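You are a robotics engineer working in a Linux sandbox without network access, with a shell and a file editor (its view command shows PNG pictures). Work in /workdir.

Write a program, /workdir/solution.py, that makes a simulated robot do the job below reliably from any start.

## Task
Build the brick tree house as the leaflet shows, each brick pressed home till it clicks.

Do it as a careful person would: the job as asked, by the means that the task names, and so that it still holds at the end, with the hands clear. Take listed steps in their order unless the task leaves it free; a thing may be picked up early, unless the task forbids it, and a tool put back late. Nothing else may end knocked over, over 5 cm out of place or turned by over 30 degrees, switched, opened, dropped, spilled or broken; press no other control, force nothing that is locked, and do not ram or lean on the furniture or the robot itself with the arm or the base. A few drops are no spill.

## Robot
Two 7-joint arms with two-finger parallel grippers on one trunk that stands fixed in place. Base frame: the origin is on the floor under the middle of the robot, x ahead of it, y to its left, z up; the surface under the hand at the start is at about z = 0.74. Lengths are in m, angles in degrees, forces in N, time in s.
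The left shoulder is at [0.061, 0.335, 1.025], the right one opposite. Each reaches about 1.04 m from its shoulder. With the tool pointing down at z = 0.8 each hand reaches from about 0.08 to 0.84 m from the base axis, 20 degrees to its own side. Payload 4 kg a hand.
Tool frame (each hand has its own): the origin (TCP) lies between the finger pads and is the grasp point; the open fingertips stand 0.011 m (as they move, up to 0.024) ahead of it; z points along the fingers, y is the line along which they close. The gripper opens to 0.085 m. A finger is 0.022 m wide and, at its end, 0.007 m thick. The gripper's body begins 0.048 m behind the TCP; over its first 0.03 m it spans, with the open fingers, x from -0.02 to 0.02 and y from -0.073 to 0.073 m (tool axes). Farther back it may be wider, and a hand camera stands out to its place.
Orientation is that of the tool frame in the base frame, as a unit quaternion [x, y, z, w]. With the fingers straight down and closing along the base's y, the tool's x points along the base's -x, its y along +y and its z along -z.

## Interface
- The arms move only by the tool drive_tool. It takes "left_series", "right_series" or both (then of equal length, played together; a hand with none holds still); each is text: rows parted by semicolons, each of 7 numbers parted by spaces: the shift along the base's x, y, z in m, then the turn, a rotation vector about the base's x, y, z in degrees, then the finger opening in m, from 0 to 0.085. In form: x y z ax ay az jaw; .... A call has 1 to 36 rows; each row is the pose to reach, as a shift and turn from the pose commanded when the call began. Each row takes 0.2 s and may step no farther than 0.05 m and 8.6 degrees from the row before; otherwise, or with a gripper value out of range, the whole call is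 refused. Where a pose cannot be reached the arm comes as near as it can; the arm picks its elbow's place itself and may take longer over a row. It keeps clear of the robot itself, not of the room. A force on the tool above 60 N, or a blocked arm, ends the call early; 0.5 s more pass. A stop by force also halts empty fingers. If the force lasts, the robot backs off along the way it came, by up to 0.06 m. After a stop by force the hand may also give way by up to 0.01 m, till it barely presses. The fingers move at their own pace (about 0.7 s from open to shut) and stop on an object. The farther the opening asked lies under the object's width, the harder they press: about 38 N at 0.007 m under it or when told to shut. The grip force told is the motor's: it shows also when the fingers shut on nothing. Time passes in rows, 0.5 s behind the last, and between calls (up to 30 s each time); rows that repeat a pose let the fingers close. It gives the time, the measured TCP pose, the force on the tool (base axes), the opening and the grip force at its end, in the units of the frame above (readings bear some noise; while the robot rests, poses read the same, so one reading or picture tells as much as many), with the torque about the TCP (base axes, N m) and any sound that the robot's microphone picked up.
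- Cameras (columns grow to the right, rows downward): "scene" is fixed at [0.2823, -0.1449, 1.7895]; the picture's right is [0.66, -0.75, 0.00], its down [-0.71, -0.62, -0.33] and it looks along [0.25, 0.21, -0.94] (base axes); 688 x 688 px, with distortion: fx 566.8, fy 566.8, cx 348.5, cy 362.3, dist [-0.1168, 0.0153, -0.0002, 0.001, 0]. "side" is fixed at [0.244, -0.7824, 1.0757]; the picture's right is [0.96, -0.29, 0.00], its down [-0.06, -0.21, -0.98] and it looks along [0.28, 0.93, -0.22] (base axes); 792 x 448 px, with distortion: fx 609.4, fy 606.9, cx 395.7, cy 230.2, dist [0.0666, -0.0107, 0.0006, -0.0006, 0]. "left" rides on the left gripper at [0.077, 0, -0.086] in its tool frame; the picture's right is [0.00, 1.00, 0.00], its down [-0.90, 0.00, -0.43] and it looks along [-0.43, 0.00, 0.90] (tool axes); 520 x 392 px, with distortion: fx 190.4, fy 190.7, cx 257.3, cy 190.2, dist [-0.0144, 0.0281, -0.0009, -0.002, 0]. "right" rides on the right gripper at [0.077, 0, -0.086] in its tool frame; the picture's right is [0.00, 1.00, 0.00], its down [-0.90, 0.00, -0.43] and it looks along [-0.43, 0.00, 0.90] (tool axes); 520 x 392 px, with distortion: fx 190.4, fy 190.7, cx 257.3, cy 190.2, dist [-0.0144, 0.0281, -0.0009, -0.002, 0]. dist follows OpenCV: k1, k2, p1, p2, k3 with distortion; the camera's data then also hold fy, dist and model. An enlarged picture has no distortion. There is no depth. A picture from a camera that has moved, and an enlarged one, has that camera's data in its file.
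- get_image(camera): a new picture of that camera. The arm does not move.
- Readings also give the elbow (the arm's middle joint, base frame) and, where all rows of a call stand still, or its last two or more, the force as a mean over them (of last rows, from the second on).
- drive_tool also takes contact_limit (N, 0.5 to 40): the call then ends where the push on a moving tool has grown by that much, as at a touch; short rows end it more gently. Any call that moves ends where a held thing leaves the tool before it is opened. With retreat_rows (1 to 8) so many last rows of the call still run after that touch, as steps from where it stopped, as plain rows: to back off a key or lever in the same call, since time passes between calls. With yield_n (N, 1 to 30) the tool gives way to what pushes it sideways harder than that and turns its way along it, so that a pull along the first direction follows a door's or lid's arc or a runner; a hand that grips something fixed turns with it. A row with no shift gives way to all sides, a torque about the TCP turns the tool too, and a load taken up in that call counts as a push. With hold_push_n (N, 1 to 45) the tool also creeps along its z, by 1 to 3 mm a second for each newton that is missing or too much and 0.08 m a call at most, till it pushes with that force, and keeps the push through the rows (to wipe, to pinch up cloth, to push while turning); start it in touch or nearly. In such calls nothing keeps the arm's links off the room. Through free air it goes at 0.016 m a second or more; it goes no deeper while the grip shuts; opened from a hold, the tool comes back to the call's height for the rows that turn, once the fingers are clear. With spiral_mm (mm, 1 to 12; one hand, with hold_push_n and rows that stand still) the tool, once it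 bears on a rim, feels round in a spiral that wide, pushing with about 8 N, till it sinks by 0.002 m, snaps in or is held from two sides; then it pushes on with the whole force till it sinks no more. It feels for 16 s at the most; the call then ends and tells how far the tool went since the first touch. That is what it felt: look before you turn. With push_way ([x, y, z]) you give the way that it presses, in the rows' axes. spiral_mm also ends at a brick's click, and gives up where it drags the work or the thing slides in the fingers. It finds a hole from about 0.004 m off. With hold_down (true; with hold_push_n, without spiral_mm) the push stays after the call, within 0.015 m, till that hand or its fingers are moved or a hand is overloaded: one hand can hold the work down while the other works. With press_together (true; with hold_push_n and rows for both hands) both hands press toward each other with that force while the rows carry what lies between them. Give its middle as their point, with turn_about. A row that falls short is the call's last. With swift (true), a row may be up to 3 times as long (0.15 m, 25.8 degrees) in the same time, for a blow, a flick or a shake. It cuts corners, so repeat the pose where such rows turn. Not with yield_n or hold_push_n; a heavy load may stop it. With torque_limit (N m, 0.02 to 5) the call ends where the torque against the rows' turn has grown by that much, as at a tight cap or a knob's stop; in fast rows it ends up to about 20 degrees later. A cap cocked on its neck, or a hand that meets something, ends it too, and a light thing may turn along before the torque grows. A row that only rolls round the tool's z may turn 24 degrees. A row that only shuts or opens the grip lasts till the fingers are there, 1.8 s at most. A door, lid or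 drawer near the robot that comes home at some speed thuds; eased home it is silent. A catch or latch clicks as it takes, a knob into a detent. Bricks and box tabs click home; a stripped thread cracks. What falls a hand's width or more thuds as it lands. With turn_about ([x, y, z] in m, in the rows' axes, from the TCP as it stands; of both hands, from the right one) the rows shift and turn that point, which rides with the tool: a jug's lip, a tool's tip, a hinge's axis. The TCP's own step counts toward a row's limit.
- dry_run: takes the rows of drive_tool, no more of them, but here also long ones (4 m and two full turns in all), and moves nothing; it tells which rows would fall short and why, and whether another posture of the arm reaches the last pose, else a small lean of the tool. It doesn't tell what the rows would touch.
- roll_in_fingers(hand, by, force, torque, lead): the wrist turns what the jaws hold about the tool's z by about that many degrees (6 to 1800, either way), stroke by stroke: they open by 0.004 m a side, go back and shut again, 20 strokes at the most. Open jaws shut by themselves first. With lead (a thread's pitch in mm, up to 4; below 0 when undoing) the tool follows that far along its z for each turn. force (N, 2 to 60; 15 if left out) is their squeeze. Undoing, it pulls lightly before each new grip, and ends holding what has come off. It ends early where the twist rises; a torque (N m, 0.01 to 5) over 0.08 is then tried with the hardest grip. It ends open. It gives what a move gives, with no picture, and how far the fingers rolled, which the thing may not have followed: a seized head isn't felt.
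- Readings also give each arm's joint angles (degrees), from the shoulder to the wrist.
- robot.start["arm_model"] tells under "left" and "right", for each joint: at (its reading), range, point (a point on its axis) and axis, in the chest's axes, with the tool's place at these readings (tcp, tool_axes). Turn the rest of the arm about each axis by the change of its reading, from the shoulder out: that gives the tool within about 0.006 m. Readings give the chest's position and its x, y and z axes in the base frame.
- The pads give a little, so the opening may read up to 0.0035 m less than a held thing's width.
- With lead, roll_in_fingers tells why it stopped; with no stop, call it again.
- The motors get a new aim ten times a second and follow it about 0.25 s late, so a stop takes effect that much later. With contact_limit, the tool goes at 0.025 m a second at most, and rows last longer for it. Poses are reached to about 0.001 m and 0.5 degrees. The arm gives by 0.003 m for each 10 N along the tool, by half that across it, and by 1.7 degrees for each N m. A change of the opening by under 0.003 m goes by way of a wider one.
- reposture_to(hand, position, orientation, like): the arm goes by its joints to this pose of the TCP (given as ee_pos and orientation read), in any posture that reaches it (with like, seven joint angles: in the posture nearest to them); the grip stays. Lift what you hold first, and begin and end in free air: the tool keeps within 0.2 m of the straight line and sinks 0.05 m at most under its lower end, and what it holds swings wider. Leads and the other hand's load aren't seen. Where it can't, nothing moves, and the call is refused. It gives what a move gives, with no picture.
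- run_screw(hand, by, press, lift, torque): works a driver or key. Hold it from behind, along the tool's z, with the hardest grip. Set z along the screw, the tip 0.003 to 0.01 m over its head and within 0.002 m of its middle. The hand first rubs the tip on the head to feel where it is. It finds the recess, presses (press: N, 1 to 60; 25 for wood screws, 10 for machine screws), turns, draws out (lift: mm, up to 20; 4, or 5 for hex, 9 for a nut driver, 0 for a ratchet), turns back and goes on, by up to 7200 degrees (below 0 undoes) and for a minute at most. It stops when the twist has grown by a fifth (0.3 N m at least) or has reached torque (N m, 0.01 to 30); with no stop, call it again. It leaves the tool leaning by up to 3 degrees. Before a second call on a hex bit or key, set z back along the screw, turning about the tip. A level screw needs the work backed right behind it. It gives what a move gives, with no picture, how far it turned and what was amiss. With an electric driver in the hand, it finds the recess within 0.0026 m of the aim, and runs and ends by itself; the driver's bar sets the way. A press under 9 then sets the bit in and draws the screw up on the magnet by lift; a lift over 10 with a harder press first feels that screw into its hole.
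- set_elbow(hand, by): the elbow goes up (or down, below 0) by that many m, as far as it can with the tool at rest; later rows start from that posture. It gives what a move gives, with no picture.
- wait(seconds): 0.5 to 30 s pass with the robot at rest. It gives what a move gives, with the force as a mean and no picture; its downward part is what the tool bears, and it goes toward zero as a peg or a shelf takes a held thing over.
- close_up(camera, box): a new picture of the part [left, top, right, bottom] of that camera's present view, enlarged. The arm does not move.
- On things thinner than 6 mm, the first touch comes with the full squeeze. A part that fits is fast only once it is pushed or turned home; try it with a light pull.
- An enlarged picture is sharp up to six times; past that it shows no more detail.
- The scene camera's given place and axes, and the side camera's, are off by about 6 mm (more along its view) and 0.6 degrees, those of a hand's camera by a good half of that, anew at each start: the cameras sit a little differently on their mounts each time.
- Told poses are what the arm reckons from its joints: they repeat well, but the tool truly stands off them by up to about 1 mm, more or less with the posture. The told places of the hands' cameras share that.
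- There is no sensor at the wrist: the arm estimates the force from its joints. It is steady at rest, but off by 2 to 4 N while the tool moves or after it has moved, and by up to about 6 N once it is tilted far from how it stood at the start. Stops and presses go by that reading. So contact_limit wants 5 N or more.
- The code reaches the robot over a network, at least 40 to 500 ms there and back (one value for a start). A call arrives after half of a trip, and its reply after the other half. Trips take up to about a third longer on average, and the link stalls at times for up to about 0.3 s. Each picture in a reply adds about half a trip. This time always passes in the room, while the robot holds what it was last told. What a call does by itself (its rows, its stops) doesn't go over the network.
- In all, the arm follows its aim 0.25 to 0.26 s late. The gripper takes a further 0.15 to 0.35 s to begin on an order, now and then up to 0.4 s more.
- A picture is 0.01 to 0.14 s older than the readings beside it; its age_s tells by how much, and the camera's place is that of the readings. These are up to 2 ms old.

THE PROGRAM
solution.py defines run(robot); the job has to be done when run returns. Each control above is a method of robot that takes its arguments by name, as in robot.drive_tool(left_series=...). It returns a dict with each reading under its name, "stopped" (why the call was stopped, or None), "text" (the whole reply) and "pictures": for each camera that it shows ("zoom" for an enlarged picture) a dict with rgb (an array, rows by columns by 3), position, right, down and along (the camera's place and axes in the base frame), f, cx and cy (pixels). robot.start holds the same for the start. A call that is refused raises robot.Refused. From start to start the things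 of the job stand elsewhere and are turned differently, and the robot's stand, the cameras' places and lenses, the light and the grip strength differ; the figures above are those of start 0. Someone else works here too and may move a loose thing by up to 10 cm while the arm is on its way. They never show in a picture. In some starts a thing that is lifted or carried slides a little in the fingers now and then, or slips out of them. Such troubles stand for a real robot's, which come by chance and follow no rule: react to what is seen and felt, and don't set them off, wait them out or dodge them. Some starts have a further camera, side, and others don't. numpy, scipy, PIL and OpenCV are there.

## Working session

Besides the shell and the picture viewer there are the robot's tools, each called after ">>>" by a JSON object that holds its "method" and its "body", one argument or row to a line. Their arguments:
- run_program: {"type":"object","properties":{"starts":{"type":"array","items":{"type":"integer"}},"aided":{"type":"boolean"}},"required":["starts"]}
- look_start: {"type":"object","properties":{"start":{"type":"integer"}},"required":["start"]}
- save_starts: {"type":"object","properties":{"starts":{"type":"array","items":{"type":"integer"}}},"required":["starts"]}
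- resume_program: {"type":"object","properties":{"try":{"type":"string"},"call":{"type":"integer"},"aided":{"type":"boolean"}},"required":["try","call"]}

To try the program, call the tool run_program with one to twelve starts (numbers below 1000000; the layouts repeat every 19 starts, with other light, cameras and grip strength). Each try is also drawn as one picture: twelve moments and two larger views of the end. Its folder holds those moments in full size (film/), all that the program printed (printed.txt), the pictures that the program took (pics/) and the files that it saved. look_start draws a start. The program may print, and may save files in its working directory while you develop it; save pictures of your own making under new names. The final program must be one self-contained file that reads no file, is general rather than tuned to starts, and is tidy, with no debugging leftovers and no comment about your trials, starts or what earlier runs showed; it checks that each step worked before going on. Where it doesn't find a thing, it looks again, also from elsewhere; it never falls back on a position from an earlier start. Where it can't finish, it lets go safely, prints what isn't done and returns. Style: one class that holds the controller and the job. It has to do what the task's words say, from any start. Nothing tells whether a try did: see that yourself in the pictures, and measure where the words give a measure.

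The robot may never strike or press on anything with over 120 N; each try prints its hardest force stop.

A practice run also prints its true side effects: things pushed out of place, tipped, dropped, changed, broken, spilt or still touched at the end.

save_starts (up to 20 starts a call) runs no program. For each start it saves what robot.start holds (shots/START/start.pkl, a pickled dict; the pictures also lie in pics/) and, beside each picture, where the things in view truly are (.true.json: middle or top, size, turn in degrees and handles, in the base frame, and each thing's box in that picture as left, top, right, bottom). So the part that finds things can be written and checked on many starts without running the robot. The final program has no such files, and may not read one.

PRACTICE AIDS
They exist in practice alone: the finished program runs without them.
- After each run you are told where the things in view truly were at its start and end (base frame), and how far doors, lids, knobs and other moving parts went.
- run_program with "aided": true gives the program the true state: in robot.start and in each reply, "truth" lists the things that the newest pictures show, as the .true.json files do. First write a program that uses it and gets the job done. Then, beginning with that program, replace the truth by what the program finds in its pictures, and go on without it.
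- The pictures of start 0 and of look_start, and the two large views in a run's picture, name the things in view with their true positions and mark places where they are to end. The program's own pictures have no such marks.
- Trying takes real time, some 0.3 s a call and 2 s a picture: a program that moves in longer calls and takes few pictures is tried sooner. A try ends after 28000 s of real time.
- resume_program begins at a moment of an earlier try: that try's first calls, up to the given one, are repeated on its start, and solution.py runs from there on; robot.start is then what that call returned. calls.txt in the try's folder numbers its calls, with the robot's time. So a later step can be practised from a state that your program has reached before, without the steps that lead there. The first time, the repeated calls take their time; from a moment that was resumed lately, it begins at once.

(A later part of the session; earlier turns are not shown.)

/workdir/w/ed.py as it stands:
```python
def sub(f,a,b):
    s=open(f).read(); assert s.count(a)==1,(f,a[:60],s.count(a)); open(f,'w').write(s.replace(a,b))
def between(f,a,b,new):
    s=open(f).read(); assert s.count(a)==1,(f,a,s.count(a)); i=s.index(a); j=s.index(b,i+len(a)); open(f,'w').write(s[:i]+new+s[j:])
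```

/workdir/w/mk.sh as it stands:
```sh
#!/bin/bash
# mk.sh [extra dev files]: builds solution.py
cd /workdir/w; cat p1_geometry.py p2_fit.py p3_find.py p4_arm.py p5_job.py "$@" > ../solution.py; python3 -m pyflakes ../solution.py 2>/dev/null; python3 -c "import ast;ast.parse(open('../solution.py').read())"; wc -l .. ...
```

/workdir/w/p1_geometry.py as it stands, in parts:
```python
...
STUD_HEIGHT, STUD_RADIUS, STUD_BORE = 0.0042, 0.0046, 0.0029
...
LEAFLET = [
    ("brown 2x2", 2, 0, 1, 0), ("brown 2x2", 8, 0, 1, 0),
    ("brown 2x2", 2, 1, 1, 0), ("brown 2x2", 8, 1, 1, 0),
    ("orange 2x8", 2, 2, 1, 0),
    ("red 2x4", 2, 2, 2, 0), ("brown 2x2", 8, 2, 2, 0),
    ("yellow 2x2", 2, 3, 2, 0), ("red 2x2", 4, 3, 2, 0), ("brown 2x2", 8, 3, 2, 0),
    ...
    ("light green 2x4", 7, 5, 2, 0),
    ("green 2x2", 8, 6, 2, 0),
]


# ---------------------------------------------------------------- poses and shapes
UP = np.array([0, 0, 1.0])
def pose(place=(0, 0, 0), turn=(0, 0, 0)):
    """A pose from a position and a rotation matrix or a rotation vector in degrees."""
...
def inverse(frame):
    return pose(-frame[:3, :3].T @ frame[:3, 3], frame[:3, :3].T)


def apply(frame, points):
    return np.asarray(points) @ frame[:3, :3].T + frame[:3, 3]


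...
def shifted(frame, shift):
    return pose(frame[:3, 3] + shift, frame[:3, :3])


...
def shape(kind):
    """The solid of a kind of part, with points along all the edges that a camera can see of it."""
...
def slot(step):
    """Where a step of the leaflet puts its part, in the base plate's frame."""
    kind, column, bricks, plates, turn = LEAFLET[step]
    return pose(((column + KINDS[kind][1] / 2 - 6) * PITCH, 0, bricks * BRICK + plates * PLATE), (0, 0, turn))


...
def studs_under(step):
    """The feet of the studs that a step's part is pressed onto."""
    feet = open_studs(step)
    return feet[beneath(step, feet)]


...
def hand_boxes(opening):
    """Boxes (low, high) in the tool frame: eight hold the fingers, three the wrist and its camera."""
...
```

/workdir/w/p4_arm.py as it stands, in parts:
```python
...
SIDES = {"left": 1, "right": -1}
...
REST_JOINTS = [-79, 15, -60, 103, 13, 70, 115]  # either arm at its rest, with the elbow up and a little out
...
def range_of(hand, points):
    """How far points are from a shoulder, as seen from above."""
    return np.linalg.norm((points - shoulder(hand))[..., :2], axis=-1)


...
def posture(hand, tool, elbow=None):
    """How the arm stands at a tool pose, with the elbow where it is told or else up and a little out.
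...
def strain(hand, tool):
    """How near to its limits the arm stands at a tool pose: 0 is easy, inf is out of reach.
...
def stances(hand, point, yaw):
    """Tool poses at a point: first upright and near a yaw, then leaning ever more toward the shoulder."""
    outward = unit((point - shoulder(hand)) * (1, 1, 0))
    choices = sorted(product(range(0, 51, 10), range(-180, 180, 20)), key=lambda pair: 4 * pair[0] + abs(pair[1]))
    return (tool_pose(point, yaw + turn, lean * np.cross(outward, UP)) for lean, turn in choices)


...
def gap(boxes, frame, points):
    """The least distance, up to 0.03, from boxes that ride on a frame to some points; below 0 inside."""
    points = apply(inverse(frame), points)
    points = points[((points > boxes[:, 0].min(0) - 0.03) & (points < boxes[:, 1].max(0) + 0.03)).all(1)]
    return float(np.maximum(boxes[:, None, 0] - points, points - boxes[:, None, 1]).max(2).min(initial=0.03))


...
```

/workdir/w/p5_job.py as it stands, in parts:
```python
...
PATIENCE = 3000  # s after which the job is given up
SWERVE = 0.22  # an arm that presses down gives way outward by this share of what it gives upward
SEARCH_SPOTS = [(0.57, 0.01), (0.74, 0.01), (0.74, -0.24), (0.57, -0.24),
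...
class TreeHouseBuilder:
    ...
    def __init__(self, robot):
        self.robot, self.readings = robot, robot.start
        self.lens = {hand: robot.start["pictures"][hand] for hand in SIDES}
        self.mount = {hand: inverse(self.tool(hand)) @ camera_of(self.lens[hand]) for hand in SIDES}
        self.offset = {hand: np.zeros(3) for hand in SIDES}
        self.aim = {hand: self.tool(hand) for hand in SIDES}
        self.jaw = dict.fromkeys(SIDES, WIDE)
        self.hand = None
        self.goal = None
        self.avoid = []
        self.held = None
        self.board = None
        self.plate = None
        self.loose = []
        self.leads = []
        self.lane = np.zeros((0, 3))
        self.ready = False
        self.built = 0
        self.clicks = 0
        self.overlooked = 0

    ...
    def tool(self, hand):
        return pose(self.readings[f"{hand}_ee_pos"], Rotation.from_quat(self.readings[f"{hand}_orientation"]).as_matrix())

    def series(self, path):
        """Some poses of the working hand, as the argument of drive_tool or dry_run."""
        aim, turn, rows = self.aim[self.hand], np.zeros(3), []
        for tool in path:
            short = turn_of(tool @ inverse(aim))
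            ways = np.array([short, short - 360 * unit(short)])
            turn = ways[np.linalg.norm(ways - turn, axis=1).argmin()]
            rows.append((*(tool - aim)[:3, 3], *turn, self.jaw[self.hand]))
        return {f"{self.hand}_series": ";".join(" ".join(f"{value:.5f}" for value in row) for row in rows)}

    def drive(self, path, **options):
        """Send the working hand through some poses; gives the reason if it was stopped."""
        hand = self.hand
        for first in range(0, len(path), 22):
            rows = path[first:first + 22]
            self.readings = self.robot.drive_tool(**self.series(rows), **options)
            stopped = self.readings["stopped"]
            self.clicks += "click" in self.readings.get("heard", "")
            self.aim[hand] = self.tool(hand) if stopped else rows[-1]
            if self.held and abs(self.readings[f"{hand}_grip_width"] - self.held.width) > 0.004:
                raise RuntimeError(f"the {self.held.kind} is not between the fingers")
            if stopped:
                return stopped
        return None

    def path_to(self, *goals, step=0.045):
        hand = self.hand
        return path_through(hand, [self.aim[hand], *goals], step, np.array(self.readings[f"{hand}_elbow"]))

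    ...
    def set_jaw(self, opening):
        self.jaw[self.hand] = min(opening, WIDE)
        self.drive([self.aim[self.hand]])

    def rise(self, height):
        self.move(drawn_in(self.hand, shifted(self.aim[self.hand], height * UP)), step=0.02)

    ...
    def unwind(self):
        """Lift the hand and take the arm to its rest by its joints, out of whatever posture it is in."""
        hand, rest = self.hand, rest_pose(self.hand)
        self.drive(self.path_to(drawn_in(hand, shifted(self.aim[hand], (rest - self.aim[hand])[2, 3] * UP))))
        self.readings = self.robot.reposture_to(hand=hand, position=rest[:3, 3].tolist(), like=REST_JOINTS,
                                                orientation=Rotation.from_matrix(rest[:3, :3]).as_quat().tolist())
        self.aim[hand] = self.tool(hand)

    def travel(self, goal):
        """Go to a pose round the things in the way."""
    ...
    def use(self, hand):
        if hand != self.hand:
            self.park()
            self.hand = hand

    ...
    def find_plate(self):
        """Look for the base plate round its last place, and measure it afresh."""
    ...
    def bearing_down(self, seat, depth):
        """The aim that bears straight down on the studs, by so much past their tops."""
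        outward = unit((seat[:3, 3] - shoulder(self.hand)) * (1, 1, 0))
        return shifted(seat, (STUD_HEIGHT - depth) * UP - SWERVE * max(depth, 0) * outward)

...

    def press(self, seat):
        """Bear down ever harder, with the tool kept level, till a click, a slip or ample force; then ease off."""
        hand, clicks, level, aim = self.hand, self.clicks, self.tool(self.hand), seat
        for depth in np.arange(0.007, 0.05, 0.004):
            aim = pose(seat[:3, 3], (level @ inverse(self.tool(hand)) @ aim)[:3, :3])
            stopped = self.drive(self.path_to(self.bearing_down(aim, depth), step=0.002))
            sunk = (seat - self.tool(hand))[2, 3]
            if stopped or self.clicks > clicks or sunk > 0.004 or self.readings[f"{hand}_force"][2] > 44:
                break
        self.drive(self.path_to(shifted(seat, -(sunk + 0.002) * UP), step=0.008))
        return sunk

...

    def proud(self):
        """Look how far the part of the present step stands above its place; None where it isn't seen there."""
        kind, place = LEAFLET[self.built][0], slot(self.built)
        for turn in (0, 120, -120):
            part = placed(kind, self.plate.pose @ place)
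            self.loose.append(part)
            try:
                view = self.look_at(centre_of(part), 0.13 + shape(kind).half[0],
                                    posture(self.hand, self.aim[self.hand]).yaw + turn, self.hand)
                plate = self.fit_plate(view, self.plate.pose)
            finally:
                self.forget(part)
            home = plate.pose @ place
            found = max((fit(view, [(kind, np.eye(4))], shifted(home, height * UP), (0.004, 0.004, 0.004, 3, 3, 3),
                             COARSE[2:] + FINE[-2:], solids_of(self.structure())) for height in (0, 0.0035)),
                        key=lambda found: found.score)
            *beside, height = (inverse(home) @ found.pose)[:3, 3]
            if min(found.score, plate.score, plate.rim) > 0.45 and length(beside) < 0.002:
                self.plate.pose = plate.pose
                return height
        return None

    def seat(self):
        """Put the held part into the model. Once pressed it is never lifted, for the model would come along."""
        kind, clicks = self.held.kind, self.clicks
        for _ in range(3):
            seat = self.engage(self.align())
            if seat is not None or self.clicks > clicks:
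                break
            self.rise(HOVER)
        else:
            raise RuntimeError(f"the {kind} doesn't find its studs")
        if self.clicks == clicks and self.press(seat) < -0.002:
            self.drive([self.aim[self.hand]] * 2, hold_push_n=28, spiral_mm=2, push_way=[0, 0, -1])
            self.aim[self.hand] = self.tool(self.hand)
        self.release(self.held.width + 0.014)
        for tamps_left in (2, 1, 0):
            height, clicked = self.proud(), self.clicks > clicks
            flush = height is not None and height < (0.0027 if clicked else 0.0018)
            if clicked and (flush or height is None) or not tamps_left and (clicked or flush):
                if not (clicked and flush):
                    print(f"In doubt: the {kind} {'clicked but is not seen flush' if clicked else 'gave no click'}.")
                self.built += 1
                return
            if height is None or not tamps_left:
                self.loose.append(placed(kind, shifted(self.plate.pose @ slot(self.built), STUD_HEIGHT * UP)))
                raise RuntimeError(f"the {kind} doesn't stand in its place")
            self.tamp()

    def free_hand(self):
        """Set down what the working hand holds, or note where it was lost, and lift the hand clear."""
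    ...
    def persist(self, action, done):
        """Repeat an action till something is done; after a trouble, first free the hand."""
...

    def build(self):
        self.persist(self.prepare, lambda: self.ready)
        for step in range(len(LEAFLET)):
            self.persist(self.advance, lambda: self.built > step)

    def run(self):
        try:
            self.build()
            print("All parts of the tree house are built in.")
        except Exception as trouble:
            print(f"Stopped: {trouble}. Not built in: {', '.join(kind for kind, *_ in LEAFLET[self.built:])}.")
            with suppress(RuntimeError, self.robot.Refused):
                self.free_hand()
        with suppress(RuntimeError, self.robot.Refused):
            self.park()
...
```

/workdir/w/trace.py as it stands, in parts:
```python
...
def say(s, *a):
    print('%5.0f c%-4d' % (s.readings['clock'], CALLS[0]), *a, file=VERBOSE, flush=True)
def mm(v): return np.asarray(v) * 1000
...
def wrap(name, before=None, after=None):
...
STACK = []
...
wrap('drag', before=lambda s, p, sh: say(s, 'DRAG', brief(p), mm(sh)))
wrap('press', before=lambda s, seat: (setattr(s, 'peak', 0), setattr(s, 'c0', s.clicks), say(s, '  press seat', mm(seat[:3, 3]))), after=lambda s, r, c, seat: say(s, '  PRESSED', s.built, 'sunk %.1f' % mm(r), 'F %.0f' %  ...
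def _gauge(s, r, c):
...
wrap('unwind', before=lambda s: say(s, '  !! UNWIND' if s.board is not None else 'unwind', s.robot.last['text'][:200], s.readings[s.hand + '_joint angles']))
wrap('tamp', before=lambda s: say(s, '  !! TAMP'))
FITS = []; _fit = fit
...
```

>>> {"method": "resume_program", "body": {
  "try": "031_start581882",
  "call": 365,
  "aided": true
}}

```text
start 581882: the program ran to its end; ended at 536 s after 4 calls; force stops 0; side effects: none; picture: runs/033_start581882/film.png
truly, at the start (base frame, m): green base plate middle [0.686, 0.196, 0.756], turned 97.0 degrees; brown two-by-two brick middle [0.63, 0.541, 0.763], turned 16.0 degrees; brown two-by-two brick middle [0.557, 0.578, 0.763], turned -101.0 degrees; brown two-by-two brick middle [0.651, -0.224, 0.763], turned 24.0 degrees; brown two-by-two brick middle [0.808, 0.179, 0.763], turned -146.0 degrees; orange two-by-eight building plate middle [0.764, 0.003, 0.756], turned -72.0 degrees; red two-by-four brick middle [0.685, -0.146, 0.763], turned 105.0 degrees; brown two-by-two brick middle [0.751, 0.472, 0.763], turned -166.0 degrees; yellow two-by-two brick middle [0.543, 0.207, 0.763], turned 72.0 degrees; red two-by-two brick middle [0.468, -0.027, 0.756], turned -115.0 degrees; brown two-by-two brick middle [0.581, 0.327, 0.763], turned 111.0 degrees; blue two-by-two sloped brick middle [0.477, 0.496, 0.759], turned -37.0 degrees; blue two-by-two sloped brick middle [0.829, 0.113, 0.763], turned 92.0 degrees; green two-by-six brick middle [0.523, 0.418, 0.763], turned 179.0 degrees; light green two-by-four brick middle [0.757, -0.257, 0.763], turned -122.0 degrees; green two-by-two brick middle [0.58, -0.035, 0.763], turned -93.0 degrees
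truly, at the end (base frame, m): green base plate middle [0.689, 0.195, 0.756], turned 97.0 degrees; brown two-by-two brick middle [0.695, 0.147, 0.769], turned -83.0 degrees; brown two-by-two brick middle [0.684, 0.242, 0.769], turned 97.0 degrees; brown two-by-two brick middle [0.684, 0.242, 0.833], turned 7.0 degrees; brown two-by-two brick middle [0.684, 0.242, 0.814], turned -173.0 degrees; orange two-by-eight building plate middle [0.69, 0.195, 0.801], turned -83.0 degrees; red two-by-four brick middle [0.693, 0.163, 0.814], turned 97.0 degrees; brown two-by-two brick middle [0.684, 0.242, 0.788], turned 97.0 degrees; yellow two-by-two brick middle [0.695, 0.147, 0.833], turned 7.0 degrees; red two-by-two brick middle [0.692, 0.179, 0.833], turned -173.0 degrees; brown two-by-two brick middle [0.695, 0.147, 0.788], turned 7.0 degrees; blue two-by-two sloped brick middle [0.477, 0.496, 0.759], turned -37.0 degrees; blue two-by-two sloped brick middle [0.829, 0.113, 0.763], turned 92.0 degrees; green two-by-six brick middle [0.523, 0.418, 0.763], turned 179.0 degrees; light green two-by-four brick middle [0.757, -0.257, 0.763], turned -122.0 degrees; green two-by-two brick middle [0.58, -0.036, 0.763], turned -93.0 degrees
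[683.1 242.4 855.7] [0.0, 2.0, 27.7]
530.0 [683.6 242.2 856.1] [-0.3, 1.3, 4.2] None HEARD None ['clock: 530.0', "left joints allow a turn about the tool's z of: [120.0, -270.0]", 'chest position: [-0.0001, -0.0, 1.0247]', 'chest axes: [[1.0, 0.0, 0.0001], [0.0, 1.0, 0.0], [-0.0001, 0.0, 1.0]]']
533.2 [683.5 243.1 851.9] [-0.2, 1.3, 0.1] stopped in row 2 (left hand): it sank and bears again, or is held from two sides; the commanded pose is now the measured one HEARD click ['clock: 533.2', "left joints allow a turn about the tool's z of: [120.0, -270.0]", 'the left tool went since the first touch: [0.0, 0.0009, -0.0039]', 'chest position: [0.0001, -0.0001, 1.0249]', 'chest axes: [[1.0, 0.0, -0.0001], [0.0, 1.0, 0.0], [0.0001, 0.0, 1.0]]', 'heard: click', 'stopped in row 2 (left hand): it sank and bears again, or is held from two sides; the commanded pose is now the measured one']
534.6 [683.8 243.1 851. ] [0.2, 1.1, -0.5] None HEARD None ['clock: 534.6', "left joints allow a turn about the tool's z of: [120.0, -270.0]", 'chest position: [-0.0, -0.0001, 1.0249]', 'chest axes: [[1.0, 0.0, 0.0], [0.0, 1.0, 0.0], [0.0, 0.0, 1.0]]']
535.6 [684.2 243.5 890.9] [-0.3, 1.5, -1.2] None HEARD None ['clock: 535.6', "left joints allow a turn about the tool's z of: [120.0, -270.0]", 'chest position: [0.0001, -0.0001, 1.0249]', 'chest axes: [[1.0, 0.0, -0.0001], [0.0, 1.0, 0.0], [0.0001, 0.0, 1.0]]']
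```

```bash
cd /workdir/w; mkdir -p bak2; cp p*.py trace.py bak2/; grep -n "def studs_under" -A12 p1_geometry.py; grep -n "def hand_boxes" -A22 p*.py; cat > /tmp/e.py <<'E'
from ed import *
f='p5_job.py'
sub(f,'''        self.clicks = 0
''','''        self.joints = 0
''')
sub(f,'''    def series(self, path):''','''    def note(self, readings):
        """Keep the readings of a move, and count the joints: a click makes one, a pop undoes one."""
        self.readings, heard = readings, readings.get("heard", "")
        self.joints += heard.count("click") - heard.count("pop")

    def series(self, path):''')
sub(f,'''            self.readings = self.robot.drive_tool(**self.series(rows), **options)
            stopped = self.readings["stopped"]
            self.clicks += "click" in self.readings.get("heard", "")
''','''            self.note(self.robot.drive_tool(**self.series(rows), **options))
            stopped = self.readings["stopped"]
''')
sub(f,'''        self.readings = self.robot.reposture_to(hand=hand, position=rest[:3, 3].tolist(), like=REST_JOINTS,
                                                orientation=Rotation.from_matrix(rest[:3, :3]).as_quat().tolist())
''','''        self.note(self.robot.reposture_to(hand=hand, position=rest[:3, 3].tolist(), like=REST_JOINTS,
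                                          orientation=Rotation.from_matrix(rest[:3, :3]).as_quat().tolist()))
''')
a=open(f).read()
i=a.index('    def press(self, seat):'); j=a.index('    def proud(self):')
a=a[:i]+'''    def press(self, seat, jammed=FULL_PRESS):
        """Bear down ever harder, with the tool kept level, till a click, a slip or full force; then ease off.

        Gives whether the part has sunk. One that hasn't by the force jammed is pressed no harder.
        """
        hand, joints, level, aim = self.hand, self.joints, self.tool(self.hand), seat
        for depth in np.arange(0.007, 0.05, 0.004):
            aim = pose(seat[:3, 3], (level @ inverse(self.tool(hand)) @ aim)[:3, :3])
            stopped = self.drive(self.path_to(self.bearing_down(aim, depth), step=0.002))
            sunk = (seat - self.tool(hand))[2, 3]
            enough = self.readings[f"{hand}_force"][2] > (FULL_PRESS if sunk > -0.002 else jammed)
            if stopped or enough or self.joints > joints or sunk > 0.004:
                break
        self.drive(self.path_to(shifted(seat, -(sunk + 0.002) * UP), step=0.008))
        return sunk > -0.002 or self.joints > joints

    def tamp(self, step):
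        """Press the part of a step home with the shut fingers of the nearer arm, which is the stiffer."""
        solid, obstacles = shape(LEAFLET[step][0]), self.obstacles()
        top = apply(self.plate.pose @ slot(step), (*solid.studs.mean(0) / 2, solid.height + STUD_HEIGHT))
        self.use(min(SIDES, key=lambda side: range_of(side, top)))
        for seat in map(on_tips, stances(self.hand, top, posture(self.hand, self.aim[self.hand]).yaw)):
            above = shifted(seat, 0.02 * UP)
            if strain(self.hand, above) < np.inf and gap(hand_boxes(0), shifted(seat, 0.006 * UP), obstacles) > 0.005:
                break
        else:
            raise RuntimeError(f"no hand gets at the {LEAFLET[step][0]}")
        self.set_jaw(0)
        self.travel(above)
        self.drive(self.path_to(self.bearing_down(seat, 0.002), step=0.003))
        self.press(seat)
        self.rise(0.035)

'''+a[j:]
open(f,'w').write(a)
sub(f,'''        kind, clicks = self.held.kind, self.clicks
''','''        kind, joints, firm = self.held.kind, self.joints, 14 + 2.6 * len(studs_under(self.built))
''')
sub(f,'''            if seat is not None or self.clicks > clicks:''','''            if seat is not None or self.joints > joints:''')
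sub(f,'''        if self.clicks == clicks and self.press(seat) < -0.002:
            self.drive([self.aim[self.hand]] * 2, hold_push_n=28, spiral_mm=2, push_way=[0, 0, -1])
''','''        if self.joints <= joints and not self.press(seat, firm):
            self.drive([self.aim[self.hand]] * 2, hold_push_n=firm, spiral_mm=2, push_way=[0, 0, -1])
''')
sub(f,'''            height, clicked = self.proud(), self.clicks > clicks
''','''            height, clicked = self.proud(), self.joints > joints
''')
sub(f,'''                if not (clicked and flush):
                    print(f"In doubt: the {kind} {'clicked but is not seen flush' if clicked else 'gave no click'}.")
''','''                if not flush:
                    print(f"In doubt: the {kind} clicked but is not seen flush.")
''')
sub(f,'''            self.tamp()
''','''            self.tamp(self.built)
''')
sub(f,'''SWERVE = 0.22''','''FULL_PRESS = 44
SWERVE = 0.22''')
sub(f,'''    def build(self):
        self.persist(self.prepare, lambda: self.ready)
        for step in range(len(LEAFLET)):
            self.persist(self.advance, lambda: self.built > step)

    def run(self):
        try:
            self.build()
            print("All parts of the tree house are built in.")
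        except Exception as trouble:
            print(f"Stopped: {trouble}. Not built in: {', '.join(kind for kind, *_ in LEAFLET[self.built:])}.")
            with suppress(RuntimeError, self.robot.Refused):
                self.free_hand()
''','''    def make_fast(self):
        """Press on the tops of the model while one of its joints has given no click or has popped open."""
        self.find_plate()
        for step in TOPS:
            if self.open_joints():
                self.tamp(step)
        if self.open_joints():
            raise LookupError("a joint gives no click")

    def open_joints(self):
        return max(self.built - self.joints, 0)

    def build(self):
        self.persist(self.prepare, lambda: self.ready)
        for step in range(len(LEAFLET)):
            self.persist(self.advance, lambda: self.built > step)
        if self.open_joints():
            self.persist(self.make_fast, lambda: not self.open_joints())

    def run(self):
        try:
            self.build()
            print("The tree house is built, and every part has clicked home.")
        except Exception as trouble:
            left = ", ".join(kind for kind, *_ in LEAFLET[self.built:]) or "none"
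            print(f"Stopped: {trouble}. Parts not built in: {left}. Parts not clicked home: {self.open_joints()}.")
            with suppress(RuntimeError, self.robot.Refused):
                self.free_hand()
''')
sub('p1_geometry.py','''    ("green 2x2", 8, 6, 2, 0),
]
''','''    ("green 2x2", 8, 6, 2, 0),
]
TOPS = (10, 11, 14)  # the steps whose parts have nothing on them
''')
f='trace.py'
a=open(f).read()
a=a.replace('s.clicks','s.joints').replace("wrap('press', before=lambda s, seat: (","wrap('press', before=lambda s, seat, *x: (").replace("after=lambda s, r, c, seat: say(s, '  PRESSED', s.built, 'sunk %.1f' % mm(r),","after=lambda s, r, c, seat, *x: say(s, '  PRESSED', s.built, 'sunk %s' % r,").replace("wrap('tamp', before=lambda s: say(s, '  !! TAMP'))","wrap('tamp', before=lambda s, k: say(s, '  !! TAMP' if s.built < 15 else 'final tamp', k))").replace("if s.joints > s.c0 else '!! NO CLICK'","if s.joints > s.c0 else '!! NO CLICK' if s.built < 15 else 'silent'")
a+='''
_note = B.note
def note(s, r):
    _note(s, r)
    if 'pop' in r.get('heard', '') or s.built == 15 and 'click' in r.get('heard', ''): say(s, '  !! HEARD', r['heard'], STACK[-1:], s.joints)
B.note = note
'''
open(f,'w').write(a)
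open('e_fast.py','w').write('''
_build = B.build
def build(s):
    _build(s); s.find_plate()
    for k in TOPS: s.tamp(k)
    say(s, '!! END joints', s.joints)
B.build = build
''')
E
python3 /tmp/e.py 2>&1 || (cp /tmp/e.py ./_e.py; python3 _e.py; rm _e.py); ./mk.sh trace.py e_fast.py
```

```text
215:def studs_under(step):
216-    """The feet of the studs that a step's part is pressed onto."""
217-    feet = open_studs(step)
218-    return feet[beneath(step, feet)]
219-
220-
221-def fingertip(opening):
222-    """How far the fingertips stand ahead of the TCP; they swing on links as they close."""
223-    return 0.024 - 0.057 + np.sqrt(0.057 ** 2 - (opening / 2 - 0.0063) ** 2)
224-
225-
226-@lru_cache(None)
227-def hand_boxes(opening):
p1_geometry.py:227:def hand_boxes(opening):
p1_geometry.py-228-    """Boxes (low, high) in the tool frame: eight hold the fingers, three the wrist and its camera."""
p1_geometry.py-229-    tip, half = fingertip(opening), opening / 2
p1_geometry.py-230-    finger = [((-0.011, half, tip - 0.004), (0.011, half + 0.007, tip)),
p1_geometry.py-231-              ((-0.011, half, tip - 0.038), (0.011, half + 0.013, tip - 0.004)),
p1_geometry.py-232-              ((-0.018, half - 0.002, tip - 0.056), (0.018, half + 0.029, tip - 0.038)),
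p1_geometry.py-233-              ((-0.020, 0.0, -0.095), (0.020, max(0.062, half + 0.031), tip - 0.056))]
p1_geometry.py-234-    mirrored = [((a[0], -b[1], a[2]), (b[0], -a[1], b[2])) for a, b in finger]
p1_geometry.py-235-    return np.array(finger + mirrored + [((-0.056, -0.045, -0.330), (0.040, 0.045, -0.080)),
p1_geometry.py-236-                                         ((0.040, -0.016, -0.135), (0.098, 0.016, -0.080)),
p1_geometry.py-237-                                         ((0.040, -0.050, -0.330), (0.085, 0.050, -0.135))])
Traceback (most recent call last):
  File "/tmp/e.py", line 1, in <module>
    from ed import *
ModuleNotFoundError: No module named 'ed'
1889 ../solution.py
```

```bash
cd /workdir/w; grep -n "clicks" p5_job.py trace.py | cut -c1-140; python3 -c "
import random
random.seed()
for k in range(4):
    lay=random.sample(range(19),12); print([19*random.randrange(100,52000)+l for l in lay], lay)
"
```

```text
trace.py:70:wrap('proud', after=lambda s, r, c: say(s, '  PROUD', s.built, '!! None' if r is None else '%.2f' % mm(r), 'scores', ['%.2f' % f
[125265, 749859, 311851, 109982, 156379, 813522, 264063, 255045, 872138, 517705, 413337, 364655] [17, 5, 4, 10, 9, 18, 1, 8, 0, 12, 11, 7]
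[329981, 726295, 8604, 672765, 211379, 139904, 657666, 360467, 567564, 184029, 256821, 671653] [8, 1, 16, 13, 4, 7, 0, 18, 15, 14, 17, 3]
[390953, 448783, 426677, 466435, 854474, 426168, 647329, 55016, 821351, 433619, 490837, 423696] [9, 3, 13, 4, 6, 17, 18, 11, 0, 1, 10, 15]
[167582, 227063, 23083, 673741, 131669, 19164, 739147, 646437, 324800, 908280, 512080, 783661] [2, 13, 17, 1, 18, 12, 9, 0, 14, 4, 11, 6]
```

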